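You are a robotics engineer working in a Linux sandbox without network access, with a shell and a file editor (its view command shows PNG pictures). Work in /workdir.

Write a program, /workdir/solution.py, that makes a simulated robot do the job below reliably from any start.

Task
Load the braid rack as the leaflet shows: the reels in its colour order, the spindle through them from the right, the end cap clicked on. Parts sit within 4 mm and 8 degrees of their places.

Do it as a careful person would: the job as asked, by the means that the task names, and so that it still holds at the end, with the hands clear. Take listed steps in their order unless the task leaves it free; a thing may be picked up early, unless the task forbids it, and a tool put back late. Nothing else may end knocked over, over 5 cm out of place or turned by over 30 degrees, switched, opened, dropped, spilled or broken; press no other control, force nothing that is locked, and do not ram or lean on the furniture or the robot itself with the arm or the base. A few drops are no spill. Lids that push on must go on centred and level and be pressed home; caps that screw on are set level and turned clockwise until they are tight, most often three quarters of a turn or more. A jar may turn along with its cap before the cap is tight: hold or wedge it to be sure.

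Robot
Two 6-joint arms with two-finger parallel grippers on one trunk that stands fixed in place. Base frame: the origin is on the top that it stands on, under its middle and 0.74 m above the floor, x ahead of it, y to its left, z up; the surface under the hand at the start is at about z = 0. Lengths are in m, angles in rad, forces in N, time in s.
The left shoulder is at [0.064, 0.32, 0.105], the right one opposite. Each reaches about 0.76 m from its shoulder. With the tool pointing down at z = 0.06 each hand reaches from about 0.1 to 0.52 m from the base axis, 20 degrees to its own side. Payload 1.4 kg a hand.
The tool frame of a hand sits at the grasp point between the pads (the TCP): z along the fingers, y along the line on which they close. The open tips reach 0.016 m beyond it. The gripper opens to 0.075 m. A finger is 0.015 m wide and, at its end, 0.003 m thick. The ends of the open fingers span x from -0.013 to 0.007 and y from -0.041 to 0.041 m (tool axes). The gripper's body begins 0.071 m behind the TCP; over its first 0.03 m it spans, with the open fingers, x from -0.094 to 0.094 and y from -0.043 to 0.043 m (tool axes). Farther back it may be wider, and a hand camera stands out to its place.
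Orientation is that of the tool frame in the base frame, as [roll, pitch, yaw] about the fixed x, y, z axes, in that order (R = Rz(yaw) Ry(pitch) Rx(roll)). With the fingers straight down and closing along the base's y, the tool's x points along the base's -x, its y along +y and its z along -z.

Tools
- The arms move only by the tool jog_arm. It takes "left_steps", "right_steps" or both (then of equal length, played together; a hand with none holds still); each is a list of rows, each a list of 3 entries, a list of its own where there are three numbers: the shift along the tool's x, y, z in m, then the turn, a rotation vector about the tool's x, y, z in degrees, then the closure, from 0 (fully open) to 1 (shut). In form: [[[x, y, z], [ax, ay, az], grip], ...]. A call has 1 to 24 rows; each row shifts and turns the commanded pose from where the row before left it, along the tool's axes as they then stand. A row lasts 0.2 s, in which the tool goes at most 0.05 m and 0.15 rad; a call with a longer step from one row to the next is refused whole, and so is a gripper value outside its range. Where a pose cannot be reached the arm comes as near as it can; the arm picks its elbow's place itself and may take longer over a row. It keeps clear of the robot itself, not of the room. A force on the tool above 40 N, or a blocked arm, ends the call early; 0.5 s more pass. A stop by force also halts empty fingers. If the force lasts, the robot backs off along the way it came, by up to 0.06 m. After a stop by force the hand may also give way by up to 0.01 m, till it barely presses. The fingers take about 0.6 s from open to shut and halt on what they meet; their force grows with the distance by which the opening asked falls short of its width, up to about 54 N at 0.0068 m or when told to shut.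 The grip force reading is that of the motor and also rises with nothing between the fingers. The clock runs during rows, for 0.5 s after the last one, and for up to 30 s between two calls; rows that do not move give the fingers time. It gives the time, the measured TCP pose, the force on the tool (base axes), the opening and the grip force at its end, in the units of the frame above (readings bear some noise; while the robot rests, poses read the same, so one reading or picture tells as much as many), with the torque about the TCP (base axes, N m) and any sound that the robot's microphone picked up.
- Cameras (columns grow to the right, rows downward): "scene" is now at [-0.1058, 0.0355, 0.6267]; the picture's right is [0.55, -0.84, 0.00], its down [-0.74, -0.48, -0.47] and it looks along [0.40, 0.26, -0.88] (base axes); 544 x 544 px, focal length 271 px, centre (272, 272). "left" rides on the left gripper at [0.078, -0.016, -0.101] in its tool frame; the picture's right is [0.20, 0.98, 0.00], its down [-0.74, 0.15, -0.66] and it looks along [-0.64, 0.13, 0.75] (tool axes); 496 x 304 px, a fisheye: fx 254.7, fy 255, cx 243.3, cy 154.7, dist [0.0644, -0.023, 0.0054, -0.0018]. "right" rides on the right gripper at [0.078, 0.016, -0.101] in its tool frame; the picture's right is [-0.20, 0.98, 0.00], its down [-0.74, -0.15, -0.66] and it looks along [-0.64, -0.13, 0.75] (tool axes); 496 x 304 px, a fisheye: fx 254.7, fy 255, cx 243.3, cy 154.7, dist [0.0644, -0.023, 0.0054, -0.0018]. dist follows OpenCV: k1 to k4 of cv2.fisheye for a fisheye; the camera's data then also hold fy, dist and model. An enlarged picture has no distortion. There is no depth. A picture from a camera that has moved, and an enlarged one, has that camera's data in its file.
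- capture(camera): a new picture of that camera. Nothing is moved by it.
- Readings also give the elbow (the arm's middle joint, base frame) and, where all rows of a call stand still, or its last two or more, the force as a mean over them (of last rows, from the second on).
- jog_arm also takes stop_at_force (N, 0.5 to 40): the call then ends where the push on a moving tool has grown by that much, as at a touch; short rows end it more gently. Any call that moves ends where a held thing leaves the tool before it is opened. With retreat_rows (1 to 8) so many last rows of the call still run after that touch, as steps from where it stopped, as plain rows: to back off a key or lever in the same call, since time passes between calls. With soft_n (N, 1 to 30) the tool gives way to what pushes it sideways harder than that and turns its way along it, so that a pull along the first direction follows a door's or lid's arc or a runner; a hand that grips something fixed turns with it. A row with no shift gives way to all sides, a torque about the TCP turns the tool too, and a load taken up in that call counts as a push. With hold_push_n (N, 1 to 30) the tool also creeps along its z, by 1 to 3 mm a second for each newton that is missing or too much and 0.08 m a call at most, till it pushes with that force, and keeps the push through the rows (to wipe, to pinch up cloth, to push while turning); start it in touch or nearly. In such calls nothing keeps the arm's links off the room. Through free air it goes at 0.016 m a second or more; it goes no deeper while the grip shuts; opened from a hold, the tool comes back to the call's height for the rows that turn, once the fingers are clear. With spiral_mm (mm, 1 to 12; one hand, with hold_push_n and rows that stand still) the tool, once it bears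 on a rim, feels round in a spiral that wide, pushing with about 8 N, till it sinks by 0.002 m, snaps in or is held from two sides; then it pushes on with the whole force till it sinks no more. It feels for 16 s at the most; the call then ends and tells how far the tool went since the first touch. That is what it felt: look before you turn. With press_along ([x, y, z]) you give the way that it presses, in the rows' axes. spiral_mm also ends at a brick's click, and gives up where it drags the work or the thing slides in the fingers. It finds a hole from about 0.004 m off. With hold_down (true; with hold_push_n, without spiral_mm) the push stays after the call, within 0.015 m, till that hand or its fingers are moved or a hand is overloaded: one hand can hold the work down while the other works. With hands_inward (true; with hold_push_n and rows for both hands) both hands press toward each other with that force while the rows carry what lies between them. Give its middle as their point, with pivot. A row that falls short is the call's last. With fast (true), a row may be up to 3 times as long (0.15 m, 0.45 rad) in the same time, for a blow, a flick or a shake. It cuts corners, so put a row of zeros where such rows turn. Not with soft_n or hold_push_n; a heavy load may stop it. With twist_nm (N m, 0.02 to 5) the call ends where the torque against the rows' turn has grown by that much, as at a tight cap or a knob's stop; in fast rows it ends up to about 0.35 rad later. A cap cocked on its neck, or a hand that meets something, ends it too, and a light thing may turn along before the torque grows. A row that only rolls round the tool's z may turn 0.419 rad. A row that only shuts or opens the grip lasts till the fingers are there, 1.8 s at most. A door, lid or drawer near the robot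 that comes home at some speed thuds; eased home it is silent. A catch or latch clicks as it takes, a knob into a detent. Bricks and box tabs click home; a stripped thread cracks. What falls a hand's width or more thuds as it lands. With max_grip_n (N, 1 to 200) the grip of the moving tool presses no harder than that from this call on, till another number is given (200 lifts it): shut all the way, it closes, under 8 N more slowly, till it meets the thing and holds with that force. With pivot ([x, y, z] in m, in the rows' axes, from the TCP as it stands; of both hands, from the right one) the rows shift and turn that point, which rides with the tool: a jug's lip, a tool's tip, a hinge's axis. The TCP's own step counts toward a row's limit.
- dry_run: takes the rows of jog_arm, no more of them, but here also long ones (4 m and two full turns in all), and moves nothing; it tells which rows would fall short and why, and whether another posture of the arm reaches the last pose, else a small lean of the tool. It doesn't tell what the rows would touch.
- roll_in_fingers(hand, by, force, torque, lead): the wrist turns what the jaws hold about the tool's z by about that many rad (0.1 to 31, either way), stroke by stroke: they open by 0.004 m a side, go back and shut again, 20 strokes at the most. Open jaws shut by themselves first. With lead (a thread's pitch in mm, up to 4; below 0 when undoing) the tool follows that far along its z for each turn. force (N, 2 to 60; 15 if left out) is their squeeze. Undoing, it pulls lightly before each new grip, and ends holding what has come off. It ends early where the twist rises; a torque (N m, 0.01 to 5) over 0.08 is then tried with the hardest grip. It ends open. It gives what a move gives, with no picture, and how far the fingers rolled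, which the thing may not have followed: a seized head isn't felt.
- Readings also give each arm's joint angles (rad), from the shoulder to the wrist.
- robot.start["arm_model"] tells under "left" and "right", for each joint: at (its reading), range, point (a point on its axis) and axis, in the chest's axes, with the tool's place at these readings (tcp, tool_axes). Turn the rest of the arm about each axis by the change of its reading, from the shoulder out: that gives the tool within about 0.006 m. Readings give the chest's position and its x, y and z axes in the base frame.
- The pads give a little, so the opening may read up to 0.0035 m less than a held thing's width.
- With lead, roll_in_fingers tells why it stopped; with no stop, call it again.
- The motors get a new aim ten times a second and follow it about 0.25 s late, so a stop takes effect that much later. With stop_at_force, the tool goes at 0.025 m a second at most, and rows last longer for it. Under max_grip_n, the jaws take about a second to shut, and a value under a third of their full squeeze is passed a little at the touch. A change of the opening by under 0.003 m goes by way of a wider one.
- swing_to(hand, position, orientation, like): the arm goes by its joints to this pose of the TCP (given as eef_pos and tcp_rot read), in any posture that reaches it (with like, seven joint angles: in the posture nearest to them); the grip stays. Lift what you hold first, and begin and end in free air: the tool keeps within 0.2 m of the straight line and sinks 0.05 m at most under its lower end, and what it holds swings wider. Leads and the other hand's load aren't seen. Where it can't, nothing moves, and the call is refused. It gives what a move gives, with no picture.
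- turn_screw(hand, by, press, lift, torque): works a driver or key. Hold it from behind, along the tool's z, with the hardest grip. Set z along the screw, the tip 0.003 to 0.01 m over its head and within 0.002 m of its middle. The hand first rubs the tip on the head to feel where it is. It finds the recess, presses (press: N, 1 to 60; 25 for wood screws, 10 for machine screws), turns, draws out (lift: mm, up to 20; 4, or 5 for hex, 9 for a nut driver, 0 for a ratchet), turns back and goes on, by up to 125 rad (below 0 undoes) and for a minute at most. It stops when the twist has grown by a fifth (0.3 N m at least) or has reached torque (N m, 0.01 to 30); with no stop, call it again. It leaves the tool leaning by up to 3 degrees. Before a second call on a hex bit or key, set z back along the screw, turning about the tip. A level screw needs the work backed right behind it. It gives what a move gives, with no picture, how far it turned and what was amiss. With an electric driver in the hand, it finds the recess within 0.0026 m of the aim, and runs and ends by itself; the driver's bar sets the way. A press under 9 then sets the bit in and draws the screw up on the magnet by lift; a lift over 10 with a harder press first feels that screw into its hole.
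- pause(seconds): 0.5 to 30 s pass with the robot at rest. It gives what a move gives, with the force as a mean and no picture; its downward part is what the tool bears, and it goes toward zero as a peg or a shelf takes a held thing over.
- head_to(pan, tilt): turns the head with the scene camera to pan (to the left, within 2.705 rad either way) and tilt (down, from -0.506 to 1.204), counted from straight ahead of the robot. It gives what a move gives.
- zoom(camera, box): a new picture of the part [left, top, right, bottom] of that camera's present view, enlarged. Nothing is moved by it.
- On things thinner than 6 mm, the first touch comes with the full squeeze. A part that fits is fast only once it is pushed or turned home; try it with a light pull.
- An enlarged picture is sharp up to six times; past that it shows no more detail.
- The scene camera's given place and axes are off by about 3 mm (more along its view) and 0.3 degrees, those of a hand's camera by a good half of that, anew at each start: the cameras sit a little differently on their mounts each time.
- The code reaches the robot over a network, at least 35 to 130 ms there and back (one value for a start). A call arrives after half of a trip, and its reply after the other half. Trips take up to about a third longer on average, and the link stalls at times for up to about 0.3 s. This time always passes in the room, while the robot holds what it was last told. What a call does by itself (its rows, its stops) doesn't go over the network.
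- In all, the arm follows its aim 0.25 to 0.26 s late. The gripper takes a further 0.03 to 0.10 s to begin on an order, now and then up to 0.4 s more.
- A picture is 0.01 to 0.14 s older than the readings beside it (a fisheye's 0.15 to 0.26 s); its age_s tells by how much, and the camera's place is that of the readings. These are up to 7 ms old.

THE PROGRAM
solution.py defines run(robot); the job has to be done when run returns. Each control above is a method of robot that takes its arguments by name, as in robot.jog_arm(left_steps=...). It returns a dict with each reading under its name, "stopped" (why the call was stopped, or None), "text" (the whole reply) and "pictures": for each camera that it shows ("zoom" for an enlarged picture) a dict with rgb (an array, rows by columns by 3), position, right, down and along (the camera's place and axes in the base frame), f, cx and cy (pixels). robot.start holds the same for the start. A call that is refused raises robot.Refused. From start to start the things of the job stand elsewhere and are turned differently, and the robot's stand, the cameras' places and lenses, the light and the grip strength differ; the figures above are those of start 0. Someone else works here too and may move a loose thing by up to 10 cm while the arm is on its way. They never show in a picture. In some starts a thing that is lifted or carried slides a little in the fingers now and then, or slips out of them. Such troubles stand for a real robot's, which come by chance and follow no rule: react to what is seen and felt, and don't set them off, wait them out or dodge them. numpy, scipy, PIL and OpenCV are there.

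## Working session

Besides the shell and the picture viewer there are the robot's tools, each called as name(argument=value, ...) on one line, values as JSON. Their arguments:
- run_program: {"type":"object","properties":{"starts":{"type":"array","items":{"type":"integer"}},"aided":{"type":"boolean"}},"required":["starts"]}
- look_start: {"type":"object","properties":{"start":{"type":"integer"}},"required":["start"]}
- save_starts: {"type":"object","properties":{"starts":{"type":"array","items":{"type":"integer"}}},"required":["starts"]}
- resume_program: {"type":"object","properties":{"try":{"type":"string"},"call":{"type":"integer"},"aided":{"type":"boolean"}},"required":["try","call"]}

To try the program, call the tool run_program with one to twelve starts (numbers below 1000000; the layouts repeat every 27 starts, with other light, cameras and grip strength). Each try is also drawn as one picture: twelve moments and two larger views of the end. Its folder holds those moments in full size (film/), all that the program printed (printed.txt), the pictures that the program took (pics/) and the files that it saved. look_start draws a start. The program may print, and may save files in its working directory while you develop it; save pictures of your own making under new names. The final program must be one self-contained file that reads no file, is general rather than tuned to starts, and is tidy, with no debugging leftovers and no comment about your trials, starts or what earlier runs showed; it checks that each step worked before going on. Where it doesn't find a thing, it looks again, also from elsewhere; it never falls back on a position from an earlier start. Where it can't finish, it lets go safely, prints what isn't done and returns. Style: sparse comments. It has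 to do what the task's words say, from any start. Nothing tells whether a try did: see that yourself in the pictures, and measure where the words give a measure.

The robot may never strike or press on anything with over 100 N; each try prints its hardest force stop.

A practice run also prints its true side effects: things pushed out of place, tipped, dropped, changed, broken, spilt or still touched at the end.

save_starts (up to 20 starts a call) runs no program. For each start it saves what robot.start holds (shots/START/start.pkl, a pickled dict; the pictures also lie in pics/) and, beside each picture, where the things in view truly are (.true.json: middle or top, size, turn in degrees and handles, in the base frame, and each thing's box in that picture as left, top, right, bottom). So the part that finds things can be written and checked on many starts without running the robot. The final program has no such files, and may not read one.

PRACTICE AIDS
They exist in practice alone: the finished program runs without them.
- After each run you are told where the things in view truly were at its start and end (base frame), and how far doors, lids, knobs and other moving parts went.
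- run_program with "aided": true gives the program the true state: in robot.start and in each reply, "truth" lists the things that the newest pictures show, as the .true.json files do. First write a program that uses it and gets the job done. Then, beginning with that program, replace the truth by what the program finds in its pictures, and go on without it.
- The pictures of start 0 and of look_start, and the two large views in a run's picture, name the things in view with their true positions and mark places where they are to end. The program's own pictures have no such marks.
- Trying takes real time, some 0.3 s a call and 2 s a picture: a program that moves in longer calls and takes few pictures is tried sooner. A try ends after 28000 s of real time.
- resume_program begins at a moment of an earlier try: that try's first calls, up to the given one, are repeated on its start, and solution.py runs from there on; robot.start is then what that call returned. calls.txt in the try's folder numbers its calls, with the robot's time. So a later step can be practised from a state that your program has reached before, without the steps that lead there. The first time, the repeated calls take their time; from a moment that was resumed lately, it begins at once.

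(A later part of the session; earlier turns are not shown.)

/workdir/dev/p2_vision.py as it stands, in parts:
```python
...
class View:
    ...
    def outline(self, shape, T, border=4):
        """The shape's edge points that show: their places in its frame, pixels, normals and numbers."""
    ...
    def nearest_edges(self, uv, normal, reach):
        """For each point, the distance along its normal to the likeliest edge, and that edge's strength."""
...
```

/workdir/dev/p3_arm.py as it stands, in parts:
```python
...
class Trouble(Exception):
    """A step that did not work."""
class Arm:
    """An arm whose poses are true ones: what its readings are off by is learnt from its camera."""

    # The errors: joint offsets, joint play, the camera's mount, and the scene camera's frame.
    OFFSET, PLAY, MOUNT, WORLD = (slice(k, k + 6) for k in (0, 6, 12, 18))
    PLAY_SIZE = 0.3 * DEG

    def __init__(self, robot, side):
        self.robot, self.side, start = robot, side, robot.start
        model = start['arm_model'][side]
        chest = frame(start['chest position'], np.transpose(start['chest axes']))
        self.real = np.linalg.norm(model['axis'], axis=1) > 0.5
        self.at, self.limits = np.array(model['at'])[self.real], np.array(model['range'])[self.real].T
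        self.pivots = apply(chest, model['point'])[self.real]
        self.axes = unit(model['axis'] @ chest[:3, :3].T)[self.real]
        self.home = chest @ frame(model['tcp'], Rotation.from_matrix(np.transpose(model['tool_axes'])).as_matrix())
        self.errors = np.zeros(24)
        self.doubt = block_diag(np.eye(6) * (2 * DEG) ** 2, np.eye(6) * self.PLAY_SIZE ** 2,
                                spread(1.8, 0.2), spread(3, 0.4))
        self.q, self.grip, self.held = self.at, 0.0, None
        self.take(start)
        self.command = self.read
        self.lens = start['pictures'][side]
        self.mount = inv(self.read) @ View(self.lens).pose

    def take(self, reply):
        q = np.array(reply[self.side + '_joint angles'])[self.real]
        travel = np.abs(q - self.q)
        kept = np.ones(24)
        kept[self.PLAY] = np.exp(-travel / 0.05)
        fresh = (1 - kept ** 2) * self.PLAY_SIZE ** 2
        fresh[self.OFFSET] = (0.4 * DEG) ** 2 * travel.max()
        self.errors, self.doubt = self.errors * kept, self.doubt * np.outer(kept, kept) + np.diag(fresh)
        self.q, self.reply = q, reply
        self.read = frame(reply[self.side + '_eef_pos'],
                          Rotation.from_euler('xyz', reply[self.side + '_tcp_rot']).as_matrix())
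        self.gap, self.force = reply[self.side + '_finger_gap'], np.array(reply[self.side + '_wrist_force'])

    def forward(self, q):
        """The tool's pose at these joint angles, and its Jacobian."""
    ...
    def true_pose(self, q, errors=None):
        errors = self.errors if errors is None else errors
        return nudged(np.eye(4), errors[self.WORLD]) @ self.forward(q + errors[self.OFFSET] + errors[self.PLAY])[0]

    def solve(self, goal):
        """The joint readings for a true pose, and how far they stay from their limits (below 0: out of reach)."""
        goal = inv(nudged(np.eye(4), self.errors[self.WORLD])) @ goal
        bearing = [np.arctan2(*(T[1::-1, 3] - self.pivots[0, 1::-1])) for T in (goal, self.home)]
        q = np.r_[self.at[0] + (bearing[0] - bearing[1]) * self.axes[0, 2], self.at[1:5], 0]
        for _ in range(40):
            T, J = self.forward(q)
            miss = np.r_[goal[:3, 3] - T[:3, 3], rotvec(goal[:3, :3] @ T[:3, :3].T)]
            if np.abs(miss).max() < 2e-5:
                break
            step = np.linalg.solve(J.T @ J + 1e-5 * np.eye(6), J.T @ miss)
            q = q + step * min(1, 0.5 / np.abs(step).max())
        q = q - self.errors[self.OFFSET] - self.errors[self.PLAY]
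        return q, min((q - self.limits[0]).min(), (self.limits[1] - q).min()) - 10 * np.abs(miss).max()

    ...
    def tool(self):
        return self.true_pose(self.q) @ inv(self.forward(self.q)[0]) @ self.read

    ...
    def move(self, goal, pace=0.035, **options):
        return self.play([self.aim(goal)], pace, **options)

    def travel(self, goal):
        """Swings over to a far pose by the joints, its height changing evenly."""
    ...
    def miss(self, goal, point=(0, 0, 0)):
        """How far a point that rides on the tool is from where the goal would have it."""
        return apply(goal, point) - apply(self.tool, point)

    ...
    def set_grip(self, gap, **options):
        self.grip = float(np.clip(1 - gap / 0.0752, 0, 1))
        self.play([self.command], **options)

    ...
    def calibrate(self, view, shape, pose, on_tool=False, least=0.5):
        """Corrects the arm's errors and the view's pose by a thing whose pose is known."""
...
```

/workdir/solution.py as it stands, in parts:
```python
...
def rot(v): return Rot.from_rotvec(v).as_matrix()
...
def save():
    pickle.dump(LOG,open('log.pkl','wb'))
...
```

```bash
cd /workdir
python3 - <<'E'
s=open('dev/p3_arm.py').read()
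s=s.replace("""    # The errors: joint offsets, joint play, the camera's mount, and the scene camera's frame.""","""    # The errors: joint offsets, joint play, the camera's mount, and the arm's foot as the scene camera sees it.""")
s=s.replace("""    PLAY_SIZE = 0.3 * DEG
""","""    PLAY_SIZE = 0.22 * DEG
    BACKLASH = np.array([0.05, 0, 0, 0.1, 0.2, 0.28]) * DEG
""")
s=s.replace("spread(1.8, 0.2), spread(3, 0.4))","spread(1.8, 0.2), spread(6, 0.6))")
s=s.replace("self.q, self.grip, self.held = self.at, 0.0, None","self.q, self.slack, self.grip = self.at, np.zeros(6), 0.0")
s=s.replace("""        self.q, self.reply = q, reply
""","""        self.slack = np.clip(self.slack - (q - self.q), -self.BACKLASH, self.BACKLASH)
        self.q, self.reply = q, reply
""")
s=s.replace("""        return nudged(np.eye(4), errors[self.WORLD]) @ self.forward(q + errors[self.OFFSET] + errors[self.PLAY])[0]""","""        q = q + errors[self.OFFSET] + errors[self.PLAY] + self.slack
        return nudged(np.eye(4), errors[self.WORLD]) @ self.forward(q)[0]""")
s=s.replace("q = q - self.errors[self.OFFSET] - self.errors[self.PLAY]\n","q = q - self.errors[self.OFFSET] - self.errors[self.PLAY] - self.slack\n")
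open('dev/p3_arm.py','w').write(s)
s=open('dev/p1_geom.py').read()
s=s.replace('''        return hidden

''','''        return hidden

    def distance(self, P):
        return min((P @ planes[:, :3].T + planes[:, 3]).max(1).min() for planes in self.solids)

    def corners(self):
        """The corners of a box round the shape."""
        P = self.creases[:, :3]
        return np.array(list(itertools.product(*zip(P.min(0), P.max(0)))))

''')
open('dev/p1_geom.py','w').write(s)
E
cat > dev/p5_job.py <<'E'


# ---------------------------------------------------------------- the job

PAD = np.array([-2.5, 0, 9]) * MM
OPEN = 0.0752


def levelled(T):
    return axis_frame(T[:3, 3], T[:3, 1] * (1, 1, 0))


def raised(T, height):
    return shifted(T, EZ * height)


def grip_on(tilt, along=0.0):
    """The tool in a part's frame: jaws across its axis, camera on its -y side, fingers leaning toward +y."""
    R = np.c_[-EY, -EX, -EZ] @ rot(-tilt * DEG * EY)
    return frame(EY * along - R @ PAD, R)


def hand_points(arm, gap):
    """Points on the fingers' edges and the camera's case, in the tool frame."""
    edge = np.array([(7, 2, -64), (6.7, 0, 16), (-5.9, 0, 16), (-42.5, 1.3, -28), (-94, 2, -62)]) * MM
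    edge = np.vstack([np.linspace(a, b, 16) for a, b in zip(edge, edge[1:])]) + EY * gap / 2
    case = np.array(list(itertools.product((-21, 0, 21), (-21, 0, 21), (2, -23)))) * MM
    return np.vstack([edge, edge * (1, -1, 1), apply(arm.mount, case)])


class Job:
    def __init__(self, robot):
        self.robot = robot
        self.left, self.right = Arm(robot, 'left'), Arm(robot, 'right')
        self.parts = {}
        self.order = []

    @property
    def rack(self):
        return self.parts['rack']

    def shape(self, name):
        return {'rack': RACK, 'spindle': SPINDLE, 'cap': CAP}.get(name, REEL)

    def on_rack(self, y, z):
        return self.rack @ frame((0, y, z))

    def seat(self, colour):
        return self.on_rack((2 - self.order.index(colour)) * POCKET_PITCH, SEAT_HEIGHT)

    def room(self, arm, tool, gap, but):
        """How near the hand would come to the other parts."""
        P = apply(tool, hand_points(arm, gap))
        return min(self.shape(n).distance(apply(inv(T), P)) for n, T in self.parts.items() if n != but)

    def look(self, arm, *names, border=8):
        view = arm.look(np.vstack([apply(self.parts[n], self.shape(n).corners()) for n in names]), border)
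        self.screen(view)
        return view

    def screen(self, view):
        view.screens[1:] = [(self.shape(n), T, 0.5 * MM) for n, T in self.parts.items()]

    def see_rack(self, arm):
        if not arm.calibrate(self.look(arm, 'rack'), RACK, self.rack):
            raise Trouble('the %s hand does not see the rack' % arm.side)

    def see_mount(self, arm):
        hand = hand_shape(arm.gap)
        view = arm.look(apply(arm.tool, hand.creases[:, :3]))
        view.screens = [(Shape(), arm.tool, 0)]
        arm.calibrate(view, hand, arm.tool, on_tool=True)

    def measure(self, name, views, doubt, least=0.55):
        fit = search(self.shape(name), views, [self.parts[name]], doubt)
        if fit.share < least or fit.support < 20:
            return False
        self.parts[name] = fit.pose
        return True

    def see_held(self, arm, name, hold, doubt):
        """Where a held part sits in the hand and, from the same picture, where the hand is by the rack."""
        self.parts[name] = arm.tool @ hold
        view = self.look(arm, name, 'rack')
        if not self.measure(name, [view], doubt):
            raise Trouble('the %s is not in the hand' % name)
        seen = inv(arm.camera) @ self.parts[name]
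        self.screen(view)
        arm.calibrate(view, RACK, self.rack)
        self.parts[name] = arm.camera @ seen
        return inv(arm.tool) @ self.parts[name]

    def reel_grip(self, colour):
        """The grip that leaves most room both where the reel lies and in its pocket."""
        def merit(choice):
            room = min(self.room(self.left, T @ grip_on(*choice), 2 * REEL_RADIUS - 4 * MM, colour)
                       for T in (levelled(self.parts[colour]), self.seat(colour)))
            return min(room, 4 * MM) - 0.3 * abs(choice[1]) - 0.05 * MM * abs(choice[0] - 15)
        return grip_on(*max(itertools.product(range(0, 31, 2), np.arange(-4, 5) * MM), key=merit))

    def load_reel(self, colour):
        arm = self.left
        grip = self.reel_grip(colour)
        arm.travel(raised(levelled(self.parts[colour]) @ grip, 0.07))
        for height, doubt in ((0.025, spread((8, 8, 3), (1.5, 0.1, 6))), (0, spread(2, (1.5, 0.1, 2)))):
            if not self.measure(colour, [self.look(arm, colour, border=25)], doubt):
                raise Trouble('the %s reel is not where it was' % colour)
            goal = raised(levelled(self.parts[colour]) @ grip, height)
            arm.move(goal, 0.02)
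            arm.settle(goal, 1.5 * MM)
        hold = inv(arm.tool) @ self.parts[colour]
        arm.set_grip(0, max_grip_n=30)
        if not 0.046 < arm.gap < 0.056:
            raise Trouble('the %s reel was missed' % colour)
        seat = self.seat(colour)
        arm.move(raised(goal, 0.075), 0.02)
        pocket = self.order.index(colour)
        aside = seat[:3, 1] * {0: -4, 4: 2}.get(pocket, -2) * MM
        arm.travel(shifted(seat, aside + EZ * 0.06) @ inv(hold))
        hold = self.see_held(arm, colour, hold, spread(3, (5, 0.1, 3)))
        for shift, within in ((aside + EZ * 0.055, 1.5), (aside + EZ * 0.021, 1.5), (EZ * 0.02, 0.8), (EZ * 0.002, 1.5)):
            goal = shifted(seat, shift) @ inv(upright(hold, arm.tool))
            arm.move(goal, 0.015)
            arm.settle(goal, within * MM, hold[:3, 3])
            hold = self.see_held(arm, colour, hold, spread(1, (2, 0.1, 1)))
        arm.set_grip(0.068)
        arm.move(raised(goal, 0.065), 0.02)
        self.parts[colour] = seat
        view = self.look(arm, colour, 'rack')
        arm.calibrate(view, RACK, self.rack)
        if not self.measure(colour, [view], spread(2, (3, 0.1, 3))):
            raise Trouble('the %s reel is not in its pocket' % colour)
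        arm.grip = 0.0


def upright(hold, tool):
    """A round part's pose in the hand, turned about its axis so that its z points up."""
    T = tool @ hold
    return inv(tool) @ axis_frame(T[:3, 3], T[:3, 1])
E
cat > dev/p9_debug.py <<'E'


# ---------------------------------------------------------------- DEBUG (development only)
import pickle, time, traceback, inspect
from PIL import Image
np.set_printoptions(precision=1, suppress=True, linewidth=200)
_log = open('log.txt', 'w')
JOB = None
def say(*a):
    print(*a, file=_log, flush=True)
def sx(x): return np.r_[x[:3] / MM, x[3:] / DEG]
def ps(T): return f'{T[:3, 3] / MM} ax{np.degrees(np.array([np.arctan2(-T[0, 1], T[1, 1]), np.arcsin(np.clip(T[2, 1], -1, 1))]))}'
def who():
    return '<'.join(f.function for f in inspect.stack(0)[2:6] if f.function not in ('<module>', 'run', 'wrapped', '<genexpr>'))
def draw(view, items, scale=1.5, gamma=0.8):
    im = cv2.resize((255 * (view.rgb / 255.) ** gamma).astype(np.uint8), None, fx=scale, fy=scale, interpolation=cv2.INTER_CUBIC)
    for shape, T in items:
        P, uv, n, _ = view.outline(shape, T)
        if not len(P): continue
        gap, st = view.nearest_edges(uv, n, 2.5)
        for u, m, g, s in zip(uv, n, gap, st):
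            t = np.array([-m[1], m[0]]) * 1.5; a = ((u - t + .5) * scale - .5) * 16; b = ((u + t + .5) * scale - .5) * 16
            cv2.line(im, tuple(a.astype(int).tolist()), tuple(b.astype(int).tolist()), (0, 255, 255) if abs(g) < 1 and s > .3 else (255, 0, 255), 1, cv2.LINE_AA, 4)
    return im
_search = search; _n = [0]
NAMES = {id(RACK): 'rack', id(REEL): 'reel', id(CAP): 'cap', id(SPINDLE): 'spindle'}
def search(shape, views, guesses, doubt, *a, **k):
    t = time.process_time(); fit = _search(shape, views, guesses, doubt, *a, **k); _n[0] += 1
    nm = NAMES.get(id(shape), 'other')
    sd = sx(np.sqrt(np.diag(np.linalg.inv(fit.info + np.linalg.inv(doubt)))))
    say(f'  fit{_n[0]:03d} {nm} call{getattr(views[0], "call", 0)} share {fit.share:.2f} sup {fit.support:.0f} chi {fit.surprise:.0f} d{sx(offset(guesses[0], fit.pose))} sd{sd} at {ps(fit.pose)} {time.process_time() - t:.1f}s {who()}')
    Image.fromarray(np.hstack([cv2.resize(draw(v, [(shape, fit.pose)]), (744, 744)) for v in views])).save(f'fit{_n[0]:03d}_{nm}.jpg', quality=85)
    pickle.dump(dict(views=[dict(call=getattr(v, 'call', 0), pose=v.pose, screens=[(NAMES.get(id(s), getattr(s, 'gap', None)), T, m) for s, T, m in v.screens]) for v in views], guesses=guesses, doubt=doubt, shape=nm, pose=fit.pose, a=a, k=k), open(f'fit{_n[0]:03d}.pkl', 'wb'))
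    return fit
_hand_shape = hand_shape
def hand_shape(gap):
    s = _hand_shape(gap); s.gap = gap; return s
_zoom = zoom
def zoom(robot, *a, **k):
    v = _zoom(robot, *a, **k); v.call = robot.n; return v
class Spy:
    def __init__(s, robot): s.robot = robot; s.start = robot.start; s.n = 0; s.Refused = robot.Refused
    def __getattr__(s, name):
        def wrapped(**k):
            s.n += 1
            r = getattr(s.robot, name)(**k)
            if name not in ('zoom', 'capture'):
                ex = [x for x in r['text'].split('\n') if not x.startswith(('left_', 'right_', 'chest', 'head', 'time_s', 'left joints', 'right joints'))]
                if ex or r.get('stopped'): say('  !!', s.n, r.get('stopped'), ex)
            if 'truth' in r and name == 'zoom':
                now = {(t['name'], tuple(t['centre']), t.get('yaw'), t.get('tilt')) for t in r['truth'] if t['name'] in ('braid reel', 'steel spindle', 'end cap', 'braid rack')}
                new = now - s.__dict__.setdefault('seen', set()); s.seen |= now
                if new: say('  truth', s.n, *sorted(new))
            return r
        return wrapped
_play = Arm.play
def play(self, aims, *a, **k):
    ok = _play(self, aims, *a, **k)
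    lag = offset(self.read, self.command)
    say(f'{self.robot.n} t{self.reply["time_s"]} {self.side[0]} {who()} tcp{self.tool[:3, 3] / MM} lag{self.read[:3, :3] @ lag[:3] / MM}{self.read[:3, :3] @ lag[3:] / DEG} F{self.force} gap {self.gap / MM:.1f} gf {self.reply[self.side + "_gripper_force"]} {k or ""} {"" if ok else "STOPPED"}')
    return ok
Arm.play = play
_settle = Arm.settle
def settle(self, goal, within=1 * MM, point=(0, 0, 0), *a, **k):
    say('   before settle', self.miss(goal, point) / MM)
    ok = _settle(self, goal, within, point, *a, **k)
    say('   settled', ok, self.miss(goal, point) / MM, offset(self.tool, goal)[3:] / DEG); return ok
Arm.settle = settle
E
cat > dev/x1.py <<'E'
def run(robot):
    robot = Spy(robot); job = Job(robot)
    job.order = ['red', 'yellow', 'green', 'blue', 'pink']
    job.parts = dict(rack=frame((.259, .25, .012)), spindle=frame((.154, .025, .037)), cap=frame((.154, .45, .033)))
    for c, y in zip(('green', 'red', 'pink', 'blue', 'yellow'), (.42, .475, .53, .585, .64)): job.parts[c] = frame((.289, y, .041))
    try:
        arm = job.left
        for y, z, tilt in ((0, 0.125, 0), (-0.06, 0.11, 20)):
            arm.travel(job.on_rack(y, z) @ grip_on(tilt))
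            job.see_rack(arm)
            if tilt == 0: job.see_mount(arm)
        for c in job.order:
            say('=====', c, sx(offset(np.eye(4), job.reel_grip(c))))
            job.load_reel(c)
            say('===== seated', c, sx(offset(job.seat(c), job.parts[c])))
    except Exception:
        say(traceback.format_exc()); print(traceback.format_exc()[-600:])
E
cat > dev/build.sh <<'E'
#!/bin/sh
cd /workdir/dev && cat p1_geom.py p2_vision.py p3_arm.py p4_find.py p5_job.py "$@" > ../solution.py && python3 -m py_compile ../solution.py && wc -l ../solution.py
E
chmod +x dev/build.sh; touch dev/p4_find.py; dev/build.sh p9_debug.py x1.py
cat > dev/t_reach.py <<'E'
exec(open('/workdir/dev/util.py').read());exec(open('/workdir/dev/p5_job.py').read())
class Rb: pass
rb=Rb();rb.start=pickle.load(open('shots/2/start.pkl','rb'));job=Job(rb)
job.order = ['red', 'yellow', 'green', 'blue', 'pink']
job.parts = dict(rack=frame((.259, .25, .012)), spindle=frame((.154, .025, .037)), cap=frame((.154, .45, .033)))
for c, y in zip(('green', 'red', 'pink', 'blue', 'yellow'), (.42, .475, .53, .585, .64)): job.parts[c] = frame((.289, y, .041))
L,R=job.left,job.right
for y, z, tilt in ((0, 0.125, 0), (-0.06, 0.11, 20)): print(L.solve(job.on_rack(y, z) @ grip_on(tilt)))
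for c in job.order:
    g=job.reel_grip(c);print(c,np.degrees(np.arcsin(g[1,2])).round(),apply(g,PAD)/MM,[round(job.room(L,T@g,.049,c)/MM,1) for T in (job.parts[c],job.seat(c))])
    for T in(job.parts[c],raised(job.parts[c],.075),raised(job.seat(c),.065),job.seat(c)):print('   ',*L.solve(T@g))
    job.parts[c]=job.seat(c)
for t in(15,20,25,30,35):
    g=grip_on(t,-.099);print(t,[round(R.solve(T@g)[1],2) for T in(job.parts['spindle'],raised(job.parts['spindle'],.07),job.on_rack(-.21,.0466),job.on_rack(-.005,.0466),job.on_rack(-.005,.11))],job.room(R,job.on_rack(-.005,.0466)@g,.024,'spindle')/MM)
for t in(-20,-10,0,10):
    g=grip_on(t,.002);print(t,[round(L.solve(T@g)[1],2) for T in(job.parts['cap'],raised(job.parts['cap'],.07),job.on_rack(.13,.0466),job.on_rack(.102,.0466),job.on_rack(.102,.11))],job.room(L,job.on_rack(.102,.0466)@g,.024,'cap')/MM)
E
python3 dev/t_reach.py
```

```text
821 ../solution.py
(array([ 0.04, -0.27,  1.98,  1.44,  1.57,  1.61]), np.float64(0.09716724275521704))
(array([ 0.58, -0.07,  1.86,  1.55,  1.86,  2.18]), np.float64(-0.12244881132216334))
red 24.0 [ 0. -4.  0.] [np.float64(7.8), np.float64(3.8)]
    [-0.54 -0.03  2.16  0.79  1.93  0.99] 0.7476050019379098
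    [-0.54 -0.08  1.9   1.09  1.93  0.99] 0.44208309894539327
    [ 0.13 -0.26  2.02  1.44  1.99  1.71] 0.09804100663916616
    [ 0.13 -0.23  2.26  1.17  1.99  1.71] 0.34925028291626187
yellow 18.0 [0. 0. 0.] [np.float64(20.5), np.float64(4.2)]
    [-0.96  0.44  1.58  0.86  1.75  0.59] 0.6720132431835123
    [-0.96  0.42  1.31  1.15  1.75  0.59] 0.38148809296198927
    [ 0.17 -0.25  2.    1.44  1.88  1.75] 0.0914094498815321
    [ 0.17 -0.23  2.25  1.18  1.88  1.75] 0.3119601923280466
green 18.0 [0. 0. 0.] [np.float64(19.6), np.float64(4.2)]
    [-0.43 -0.07  2.18  0.9   1.85  1.12] 0.6394716359749406
    [-0.43 -0.11  1.92  1.2   1.85  1.12] 0.3335105375530527
    [ 0.31 -0.21  1.97  1.48  1.87  1.9 ] 0.05661120132976161
    [ 0.31 -0.19  2.22  1.22  1.87  1.9 ] 0.15899618627705783
blue 18.0 [0. 0. 0.] [np.float64(20.5), np.float64(4.2)]
    [-0.87  0.28  1.8   0.82  1.77  0.68] 0.713648441517565
    [-0.87  0.25  1.54  1.11  1.77  0.68] 0.4226278474943889
    [ 0.45 -0.15  1.93  1.51  1.85  2.04] 0.020351063022079244
    [ 0.45 -0.13  2.17  1.24  1.85  2.04] 0.020351050744032616
pink 8.0 [0. 1. 0.] [np.float64(60.6), np.float64(2.0)]
    [-0.82  0.26  1.82  0.96  1.66  0.74] 0.5743538473015397
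    [-0.82  0.22  1.57  1.25  1.66  0.74] 0.2824331558386545
    [ 0.44 -0.18  1.95  1.43  1.7   2.02] 0.04222420387695114
    [ 0.44 -0.16  2.19  1.17  1.7   2.02] 0.042224188945415214
15 [np.float64(0.76), np.float64(0.47), np.float64(0.63), np.float64(0.34), np.float64(-0.33)] -2.279476512012657
20 [np.float64(0.71), np.float64(0.54), np.float64(0.71), np.float64(0.51), np.float64(0.2)] -0.6162322673546605
25 [np.float64(0.64), np.float64(0.61), np.float64(0.79), np.float64(0.67), np.float64(0.4)] 1.1582503303802227
30 [np.float64(0.57), np.float64(0.68), np.float64(0.86), np.float64(0.82), np.float64(0.56)] 3.030466397161369
35 [np.float64(0.49), np.float64(0.75), np.float64(0.84), np.float64(0.96), np.float64(0.72)] 4.986167238245631
-20 [np.float64(0.33), np.float64(0.05), np.float64(0.31), np.float64(0.34), np.float64(0.08)] 2.9606868854899213
-10 [np.float64(0.44), np.float64(0.15), np.float64(0.38), np.float64(0.39), np.float64(0.14)] 3.7242314286191345
0 [np.float64(0.54), np.float64(0.25), np.float64(0.44), np.float64(0.43), np.float64(0.18)] 4.67999999999999
10 [np.float64(0.63), np.float64(0.34), np.float64(0.48), np.float64(0.46), np.float64(0.2)] 1.4262070695368612
```

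```bash
cd /workdir && cat > dev/t_reach2.py <<'E'
exec(open('/workdir/dev/t_reach.py').read().split('for y, z, tilt')[0])
for c in job.order:
    if c in('blue','pink','green'):
      print(c)
      for tilt in(0,6,12,18):
        for lean in(-20,-10,0,10,20):
            g=frame(R=rot(EY*lean*DEG))@grip_on(tilt)
            q=[L.solve(raised(job.seat(c),h)@g)[0] for h in(0,.06)]
            print('  ',tilt,lean,q[0],q[1][3:],[round(job.room(L,job.seat(c)@shifted(g,EY*a*MM),.049,c)/MM,1) for a in(-4,-2,0,2)])
    job.parts[c]=job.seat(c)
E
python3 dev/t_reach2.py
```

```text
green
   0 -20 [ 0.06 -0.63  2.55  0.88  1.59  1.63] [1.12 1.59 1.63] [np.float64(0.8), np.float64(2.1), np.float64(0.8), np.float64(0.5)]
   0 -10 [ 0.05 -0.44  2.42  0.99  1.58  1.62] [1.24 1.58 1.62] [np.float64(1.8), np.float64(2.1), np.float64(1.2), np.float64(0.5)]
   0 0 [ 0.04 -0.26  2.28  1.12  1.57  1.61] [1.36 1.57 1.61] [np.float64(2.4), np.float64(2.1), np.float64(0.7), np.float64(0.5)]
   0 10 [ 0.04 -0.08  2.15  1.24  1.56  1.61] [1.49 1.56 1.61] [np.float64(1.8), np.float64(2.1), np.float64(1.2), np.float64(0.5)]
   0 20 [0.03 0.09 2.03 1.37 1.56 1.6 ] [1.61 1.56 1.6 ] [np.float64(0.8), np.float64(2.1), np.float64(0.8), np.float64(0.5)]
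   6 -20 [ 0.19 -0.62  2.53  0.91  1.74  1.76] [1.15 1.74 1.76] [np.float64(1.6), np.float64(3.3), np.float64(1.5), np.float64(1.4)]
   6 -10 [ 0.16 -0.43  2.4   1.02  1.7   1.73] [1.26 1.7  1.73] [np.float64(2.2), np.float64(3.1), np.float64(1.8), np.float64(1.4)]
   6 0 [ 0.13 -0.25  2.26  1.14  1.67  1.71] [1.39 1.67 1.71] [np.float64(3.6), np.float64(3.3), np.float64(1.7), np.float64(1.4)]
   6 10 [ 0.12 -0.07  2.13  1.27  1.65  1.69] [1.51 1.65 1.69] [np.float64(2.2), np.float64(3.1), np.float64(1.8), np.float64(1.4)]
   6 20 [0.1  0.1  2.01 1.39 1.64 1.67] [1.63 1.64 1.67] [np.float64(1.6), np.float64(3.3), np.float64(1.5), np.float64(1.4)]
   12 -20 [ 0.32 -0.58  2.5   0.95  1.88  1.89] [1.19 1.88 1.89] [np.float64(2.1), np.float64(4.0), np.float64(2.7), np.float64(2.4)]
   12 -10 [ 0.27 -0.4   2.37  1.06  1.82  1.84] [1.3  1.82 1.84] [np.float64(2.8), np.float64(4.0), np.float64(2.7), np.float64(2.4)]
   12 0 [ 0.23 -0.23  2.24  1.17  1.77  1.8 ] [1.42 1.77 1.8 ] [np.float64(4.2), np.float64(4.6), np.float64(2.7), np.float64(2.4)]
   12 10 [ 0.2  -0.05  2.11  1.3   1.74  1.77] [1.54 1.74 1.77] [np.float64(2.8), np.float64(4.0), np.float64(2.7), np.float64(2.4)]
   12 20 [0.17 0.12 1.99 1.42 1.72 1.74] [1.66 1.72 1.74] [np.float64(2.1), np.float64(4.0), np.float64(2.7), np.float64(2.4)]
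   18 -20 [ 0.44 -0.52  2.47  1.01  2.    2.03] [1.25 2.   2.03] [np.float64(2.2), np.float64(3.9), np.float64(3.9), np.float64(3.4)]
   18 -10 [ 0.37 -0.35  2.34  1.11  1.93  1.96] [1.35 1.93 1.96] [np.float64(3.4), np.float64(5.2), np.float64(4.2), np.float64(3.0)]
   18 0 [ 0.31 -0.19  2.22  1.22  1.87  1.9 ] [1.46 1.87 1.9 ] [np.float64(4.8), np.float64(5.6), np.float64(4.2), np.float64(3.5)]
   18 10 [ 0.27 -0.02  2.09  1.33  1.83  1.85] [1.57 1.83 1.85] [np.float64(3.4), np.float64(5.2), np.float64(4.2), np.float64(3.0)]
   18 20 [0.24 0.14 1.97 1.45 1.79 1.81] [1.69 1.79 1.81] [np.float64(2.2), np.float64(3.9), np.float64(3.9), np.float64(3.4)]
blue
   0 -20 [ 0.28 -0.6   2.54  0.87  1.66  1.83] [1.11 1.66 1.83] [np.float64(0.8), np.float64(2.1), np.float64(0.8), np.float64(0.5)]
   0 -10 [ 0.23 -0.42  2.4   0.99  1.61  1.8 ] [1.23 1.61 1.8 ] [np.float64(1.8), np.float64(2.1), np.float64(1.2), np.float64(0.5)]
   0 0 [ 0.19 -0.24  2.27  1.11  1.57  1.77] [1.36 1.57 1.77] [np.float64(2.4), np.float64(2.1), np.float64(0.7), np.float64(0.5)]
   0 10 [ 0.17 -0.07  2.14  1.24  1.54  1.74] [1.48 1.54 1.74] [np.float64(1.8), np.float64(2.1), np.float64(1.2), np.float64(0.5)]
   0 20 [0.15 0.1  2.02 1.37 1.52 1.71] [1.61 1.52 1.71] [np.float64(0.8), np.float64(2.1), np.float64(0.8), np.float64(0.5)]
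   6 -20 [ 0.4  -0.56  2.5   0.92  1.8   1.95] [1.16 1.8  1.95] [np.float64(1.6), np.float64(3.3), np.float64(1.5), np.float64(1.4)]
   6 -10 [ 0.33 -0.39  2.37  1.03  1.73  1.9 ] [1.27 1.73 1.9 ] [np.float64(2.2), np.float64(3.1), np.float64(1.8), np.float64(1.4)]
   6 0 [ 0.28 -0.22  2.24  1.15  1.67  1.86] [1.39 1.67 1.86] [np.float64(3.6), np.float64(3.3), np.float64(1.7), np.float64(1.4)]
   6 10 [ 0.25 -0.05  2.11  1.27  1.63  1.81] [1.52 1.63 1.81] [np.float64(2.2), np.float64(3.1), np.float64(1.8), np.float64(1.4)]
   6 20 [0.22 0.12 1.99 1.4  1.6  1.78] [1.64 1.6  1.78] [np.float64(1.6), np.float64(3.3), np.float64(1.5), np.float64(1.4)]
   12 -20 [ 0.51 -0.5   2.46  0.98  1.92  2.08] [1.22 1.92 2.08] [np.float64(2.1), np.float64(4.0), np.float64(2.7), np.float64(2.4)]
   12 -10 [ 0.43 -0.34  2.33  1.08  1.83  2.01] [1.32 1.83 2.01] [np.float64(2.8), np.float64(4.0), np.float64(2.7), np.float64(2.4)]
   12 0 [ 0.37 -0.18  2.21  1.19  1.77  1.95] [1.44 1.77 1.95] [np.float64(4.2), np.float64(4.6), np.float64(2.7), np.float64(2.4)]
   12 10 [ 0.32 -0.02  2.08  1.31  1.71  1.89] [1.55 1.71 1.89] [np.float64(2.8), np.float64(4.0), np.float64(2.7), np.float64(2.4)]
   12 20 [0.29 0.15 1.95 1.44 1.68 1.84] [1.67 1.68 1.84] [np.float64(2.1), np.float64(4.0), np.float64(2.7), np.float64(2.4)]
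   18 -20 [ 0.61 -0.42  2.42  1.04  2.03  2.21] [1.29 2.03 2.21] [np.float64(2.2), np.float64(3.9), np.float64(3.9), np.float64(3.4)]
   18 -10 [ 0.52 -0.28  2.29  1.14  1.93  2.12] [1.38 1.93 2.12] [np.float64(3.4), np.float64(5.2), np.float64(4.2), np.float64(3.0)]
   18 0 [ 0.45 -0.13  2.17  1.24  1.85  2.04] [1.49 1.85 2.04] [np.float64(4.8), np.float64(5.6), np.float64(4.2), np.float64(3.5)]
   18 10 [0.39 0.02 2.04 1.36 1.79 1.97] [1.6  1.79 1.97] [np.float64(3.4), np.float64(5.2), np.float64(4.2), np.float64(3.0)]
   18 20 [0.35 0.18 1.92 1.47 1.75 1.91] [1.71 1.75 1.91] [np.float64(2.2), np.float64(3.9), np.float64(3.9), np.float64(3.4)]
pink
   0 -20 [ 0.47 -0.54  2.51  0.86  1.73  2.02] [1.11 1.73 2.02] [np.float64(0.7), np.float64(2.1), np.float64(0.8), np.float64(0.5)]
   0 -10 [ 0.39 -0.37  2.38  0.98  1.64  1.96] [1.22 1.64 1.96] [np.float64(0.7), np.float64(2.1), np.float64(1.2), np.float64(0.5)]
   0 0 [ 0.34 -0.21  2.25  1.1   1.57  1.91] [1.35 1.57 1.91] [np.float64(0.7), np.float64(2.1), np.float64(0.7), np.float64(0.5)]
   0 10 [ 0.3  -0.04  2.12  1.23  1.52  1.86] [1.48 1.52 1.86] [np.float64(0.7), np.float64(2.1), np.float64(1.2), np.float64(0.5)]
   0 20 [0.26 0.12 1.99 1.37 1.48 1.82] [1.6  1.48 1.82] [np.float64(0.7), np.float64(2.1), np.float64(0.8), np.float64(0.5)]
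   6 -20 [ 0.57 -0.48  2.46  0.92  1.85  2.13] [1.17 1.85 2.13] [np.float64(-0.7), np.float64(1.3), np.float64(1.5), np.float64(1.4)]
   6 -10 [ 0.49 -0.33  2.33  1.03  1.74  2.06] [1.28 1.74 2.06] [np.float64(-0.7), np.float64(0.7), np.float64(1.8), np.float64(1.4)]
   6 0 [ 0.42 -0.17  2.2   1.15  1.67  1.99] [1.4  1.67 1.99] [np.float64(-0.8), np.float64(0.7), np.float64(1.7), np.float64(1.4)]
   6 10 [ 0.37 -0.01  2.08  1.28  1.61  1.93] [1.52 1.61 1.93] [np.float64(-0.7), np.float64(0.7), np.float64(1.8), np.float64(1.4)]
   6 20 [0.33 0.15 1.95 1.41 1.56 1.88] [1.64 1.56 1.88] [np.float64(-0.7), np.float64(1.3), np.float64(1.5), np.float64(1.4)]
   12 -20 [ 0.66 -0.4   2.41  0.99  1.95  2.25] [1.24 1.95 2.25] [np.float64(-2.1), np.float64(-0.1), np.float64(1.9), np.float64(2.4)]
   12 -10 [ 0.57 -0.27  2.28  1.1   1.84  2.16] [1.34 1.84 2.16] [np.float64(-2.1), np.float64(-1.2), np.float64(0.8), np.float64(2.4)]
   12 0 [ 0.5  -0.12  2.16  1.21  1.75  2.08] [1.45 1.75 2.08] [np.float64(-1.0), np.float64(-0.8), np.float64(-0.3), np.float64(1.7)]
   12 10 [0.44 0.03 2.03 1.33 1.69 2.01] [1.57 1.69 2.01] [np.float64(-2.1), np.float64(-1.2), np.float64(0.8), np.float64(2.4)]
   12 20 [0.39 0.19 1.91 1.45 1.63 1.94] [1.69 1.63 1.94] [np.float64(-2.1), np.float64(-0.1), np.float64(1.9), np.float64(2.4)]
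   18 -20 [ 0.74 -0.31  2.35  1.07  2.03  2.36] [1.32 2.03 2.36] [np.float64(-3.3), np.float64(-1.3), np.float64(0.7), np.float64(1.1)]
   18 -10 [ 0.65 -0.19  2.23  1.16  1.92  2.26] [1.41 1.92 2.26] [np.float64(-3.2), np.float64(-2.8), np.float64(-0.9), np.float64(1.1)]
   18 0 [ 0.57 -0.06  2.11  1.27  1.83  2.16] [1.51 1.83 2.16] [np.float64(-1.1), np.float64(-1.0), np.float64(-0.8), np.float64(-0.6)]
   18 10 [0.5  0.08 1.99 1.38 1.76 2.08] [1.62 1.76 2.08] [np.float64(-3.2), np.float64(-2.8), np.float64(-0.9), np.float64(1.1)]
   18 20 [0.45 0.23 1.86 1.5  1.71 2.  ] [1.73 1.71 2.  ] [np.float64(-3.3), np.float64(-1.3), np.float64(0.7), np.float64(1.1)]
```

```bash
cd /workdir && python3 - <<'E'
s=open('dev/p5_job.py').read()
a=s.index('    def reel_grip');b=s.index('    def load_reel')
s=s[:a]+'''    def reel_grip(self, colour):
        """The grip that leaves the hand most room, and the wrist some, where the reel lies and in its pocket."""
        arm, seat = self.left, self.seat(colour)

        def merit(choice):
            grip = grip_on(*choice)
            room = min(self.room(arm, T @ grip, 2 * REEL_RADIUS - 4 * MM, colour)
                       for T in (levelled(self.parts[colour]), seat))
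            margin = min(arm.solve(raised(seat, h) @ grip)[1] for h in (0, 0.055))
            return min(room / MM, 4) - 0.3 * abs(choice[1]) / MM - 0.03 * abs(choice[0] - 10) + 50 * min(margin - 0.1, 0)
        return grip_on(*max(itertools.product(range(-3, 28, 3), np.arange(-4, 3) * MM), key=merit))

'''+s[b:]
open('dev/p5_job.py','w').write(s)
s=open('dev/x1.py').read()
s=s.replace("((0, 0.125, 0), (-0.06, 0.11, 20))","((-0.03, 0.115, 0), (0.03, 0.115, 20))")
open('dev/x1.py','w').write(s)
E
python3 dev/t_reach.py | grep -v '^  '; dev/build.sh p9_debug.py x1.py
```

```text
(array([ 0.04, -0.27,  1.98,  1.44,  1.57,  1.61]), np.float64(0.09716724275521704))
(array([ 0.58, -0.07,  1.86,  1.55,  1.86,  2.18]), np.float64(-0.12244881132216334))
red 24.0 [ 0. -4.  0.] [np.float64(7.8), np.float64(3.8)]
yellow 18.0 [0. 0. 0.] [np.float64(20.5), np.float64(4.2)]
green 18.0 [0. 0. 0.] [np.float64(19.6), np.float64(4.2)]
blue 12.0 [ 0. -2.  0.] [np.float64(22.4), np.float64(4.6)]
pink 0.0 [ 0. -2.  0.] [np.float64(75.3), np.float64(2.1)]
15 [np.float64(0.76), np.float64(0.47), np.float64(0.63), np.float64(0.34), np.float64(-0.33)] -2.279476512012657
20 [np.float64(0.71), np.float64(0.54), np.float64(0.71), np.float64(0.51), np.float64(0.2)] -0.6162322673546605
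25 [np.float64(0.64), np.float64(0.61), np.float64(0.79), np.float64(0.67), np.float64(0.4)] 1.1582503303802227
30 [np.float64(0.57), np.float64(0.68), np.float64(0.86), np.float64(0.82), np.float64(0.56)] 3.030466397161369
35 [np.float64(0.49), np.float64(0.75), np.float64(0.84), np.float64(0.96), np.float64(0.72)] 4.986167238245631
-20 [np.float64(0.33), np.float64(0.05), np.float64(0.31), np.float64(0.34), np.float64(0.08)] 2.9606868854899213
-10 [np.float64(0.44), np.float64(0.15), np.float64(0.38), np.float64(0.39), np.float64(0.14)] 3.7242314286191345
0 [np.float64(0.54), np.float64(0.25), np.float64(0.44), np.float64(0.43), np.float64(0.18)] 4.67999999999999
10 [np.float64(0.63), np.float64(0.34), np.float64(0.48), np.float64(0.46), np.float64(0.2)] 1.4262070695368612
825 ../solution.py
```

run_program(starts=[2], aided=true)

```text
start 2: the program ran to its end; ended at 237 s after 159 calls; force stops 0; side effects: none; picture: runs/009_start2/film.png
truly, at the start (base frame, m): braid reel middle [0.289, 0.475, 0.041], turned 145.0 degrees; braid reel middle [0.289, 0.64, 0.041], turned 145.0 degrees; braid reel middle [0.289, 0.42, 0.041], turned 145.0 degrees; braid reel middle [0.289, 0.585, 0.041], turned 145.0 degrees; braid reel middle [0.289, 0.53, 0.041], turned 145.0 degrees; steel spindle middle [0.154, 0.025, 0.037], turned -83.0 degrees; end cap middle [0.154, 0.45, 0.033], turned 90.0 degrees; fabric bolt middle [0.414, -0.31, 0.02], turned -89.0 degrees; fabric bolt middle [0.414, 0.81, 0.02], turned -91.0 degrees; braid board middle [0.239, 0.25, 0.02], turned -90.0 degrees; braid rack middle [0.259, 0.25, 0.046], turned -90.0 degrees
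truly, at the end (base frame, m): braid reel middle [0.259, 0.312, 0.057], turned -180.0 degrees; braid reel middle [0.259, 0.281, 0.058], turned 5.0 degrees; braid reel middle [0.259, 0.251, 0.057], turned 0.0 degrees; braid reel middle [0.259, 0.22, 0.057], turned 0.0 degrees; braid reel middle [0.259, 0.188, 0.057], turned 0.0 degrees; steel spindle middle [0.154, 0.025, 0.037], turned -90.0 degrees; end cap middle [0.154, 0.45, 0.033], turned 90.0 degrees; fabric bolt middle [0.414, -0.31, 0.02], turned -89.0 degrees; braid rack middle [0.259, 0.25, 0.046], turned -90.0 degrees; braid board middle [0.239, 0.25, 0.02], turned -90.0 degrees; braid leaflet middle [0.535, 0.301, 0.133], turned -92.0 degrees
```

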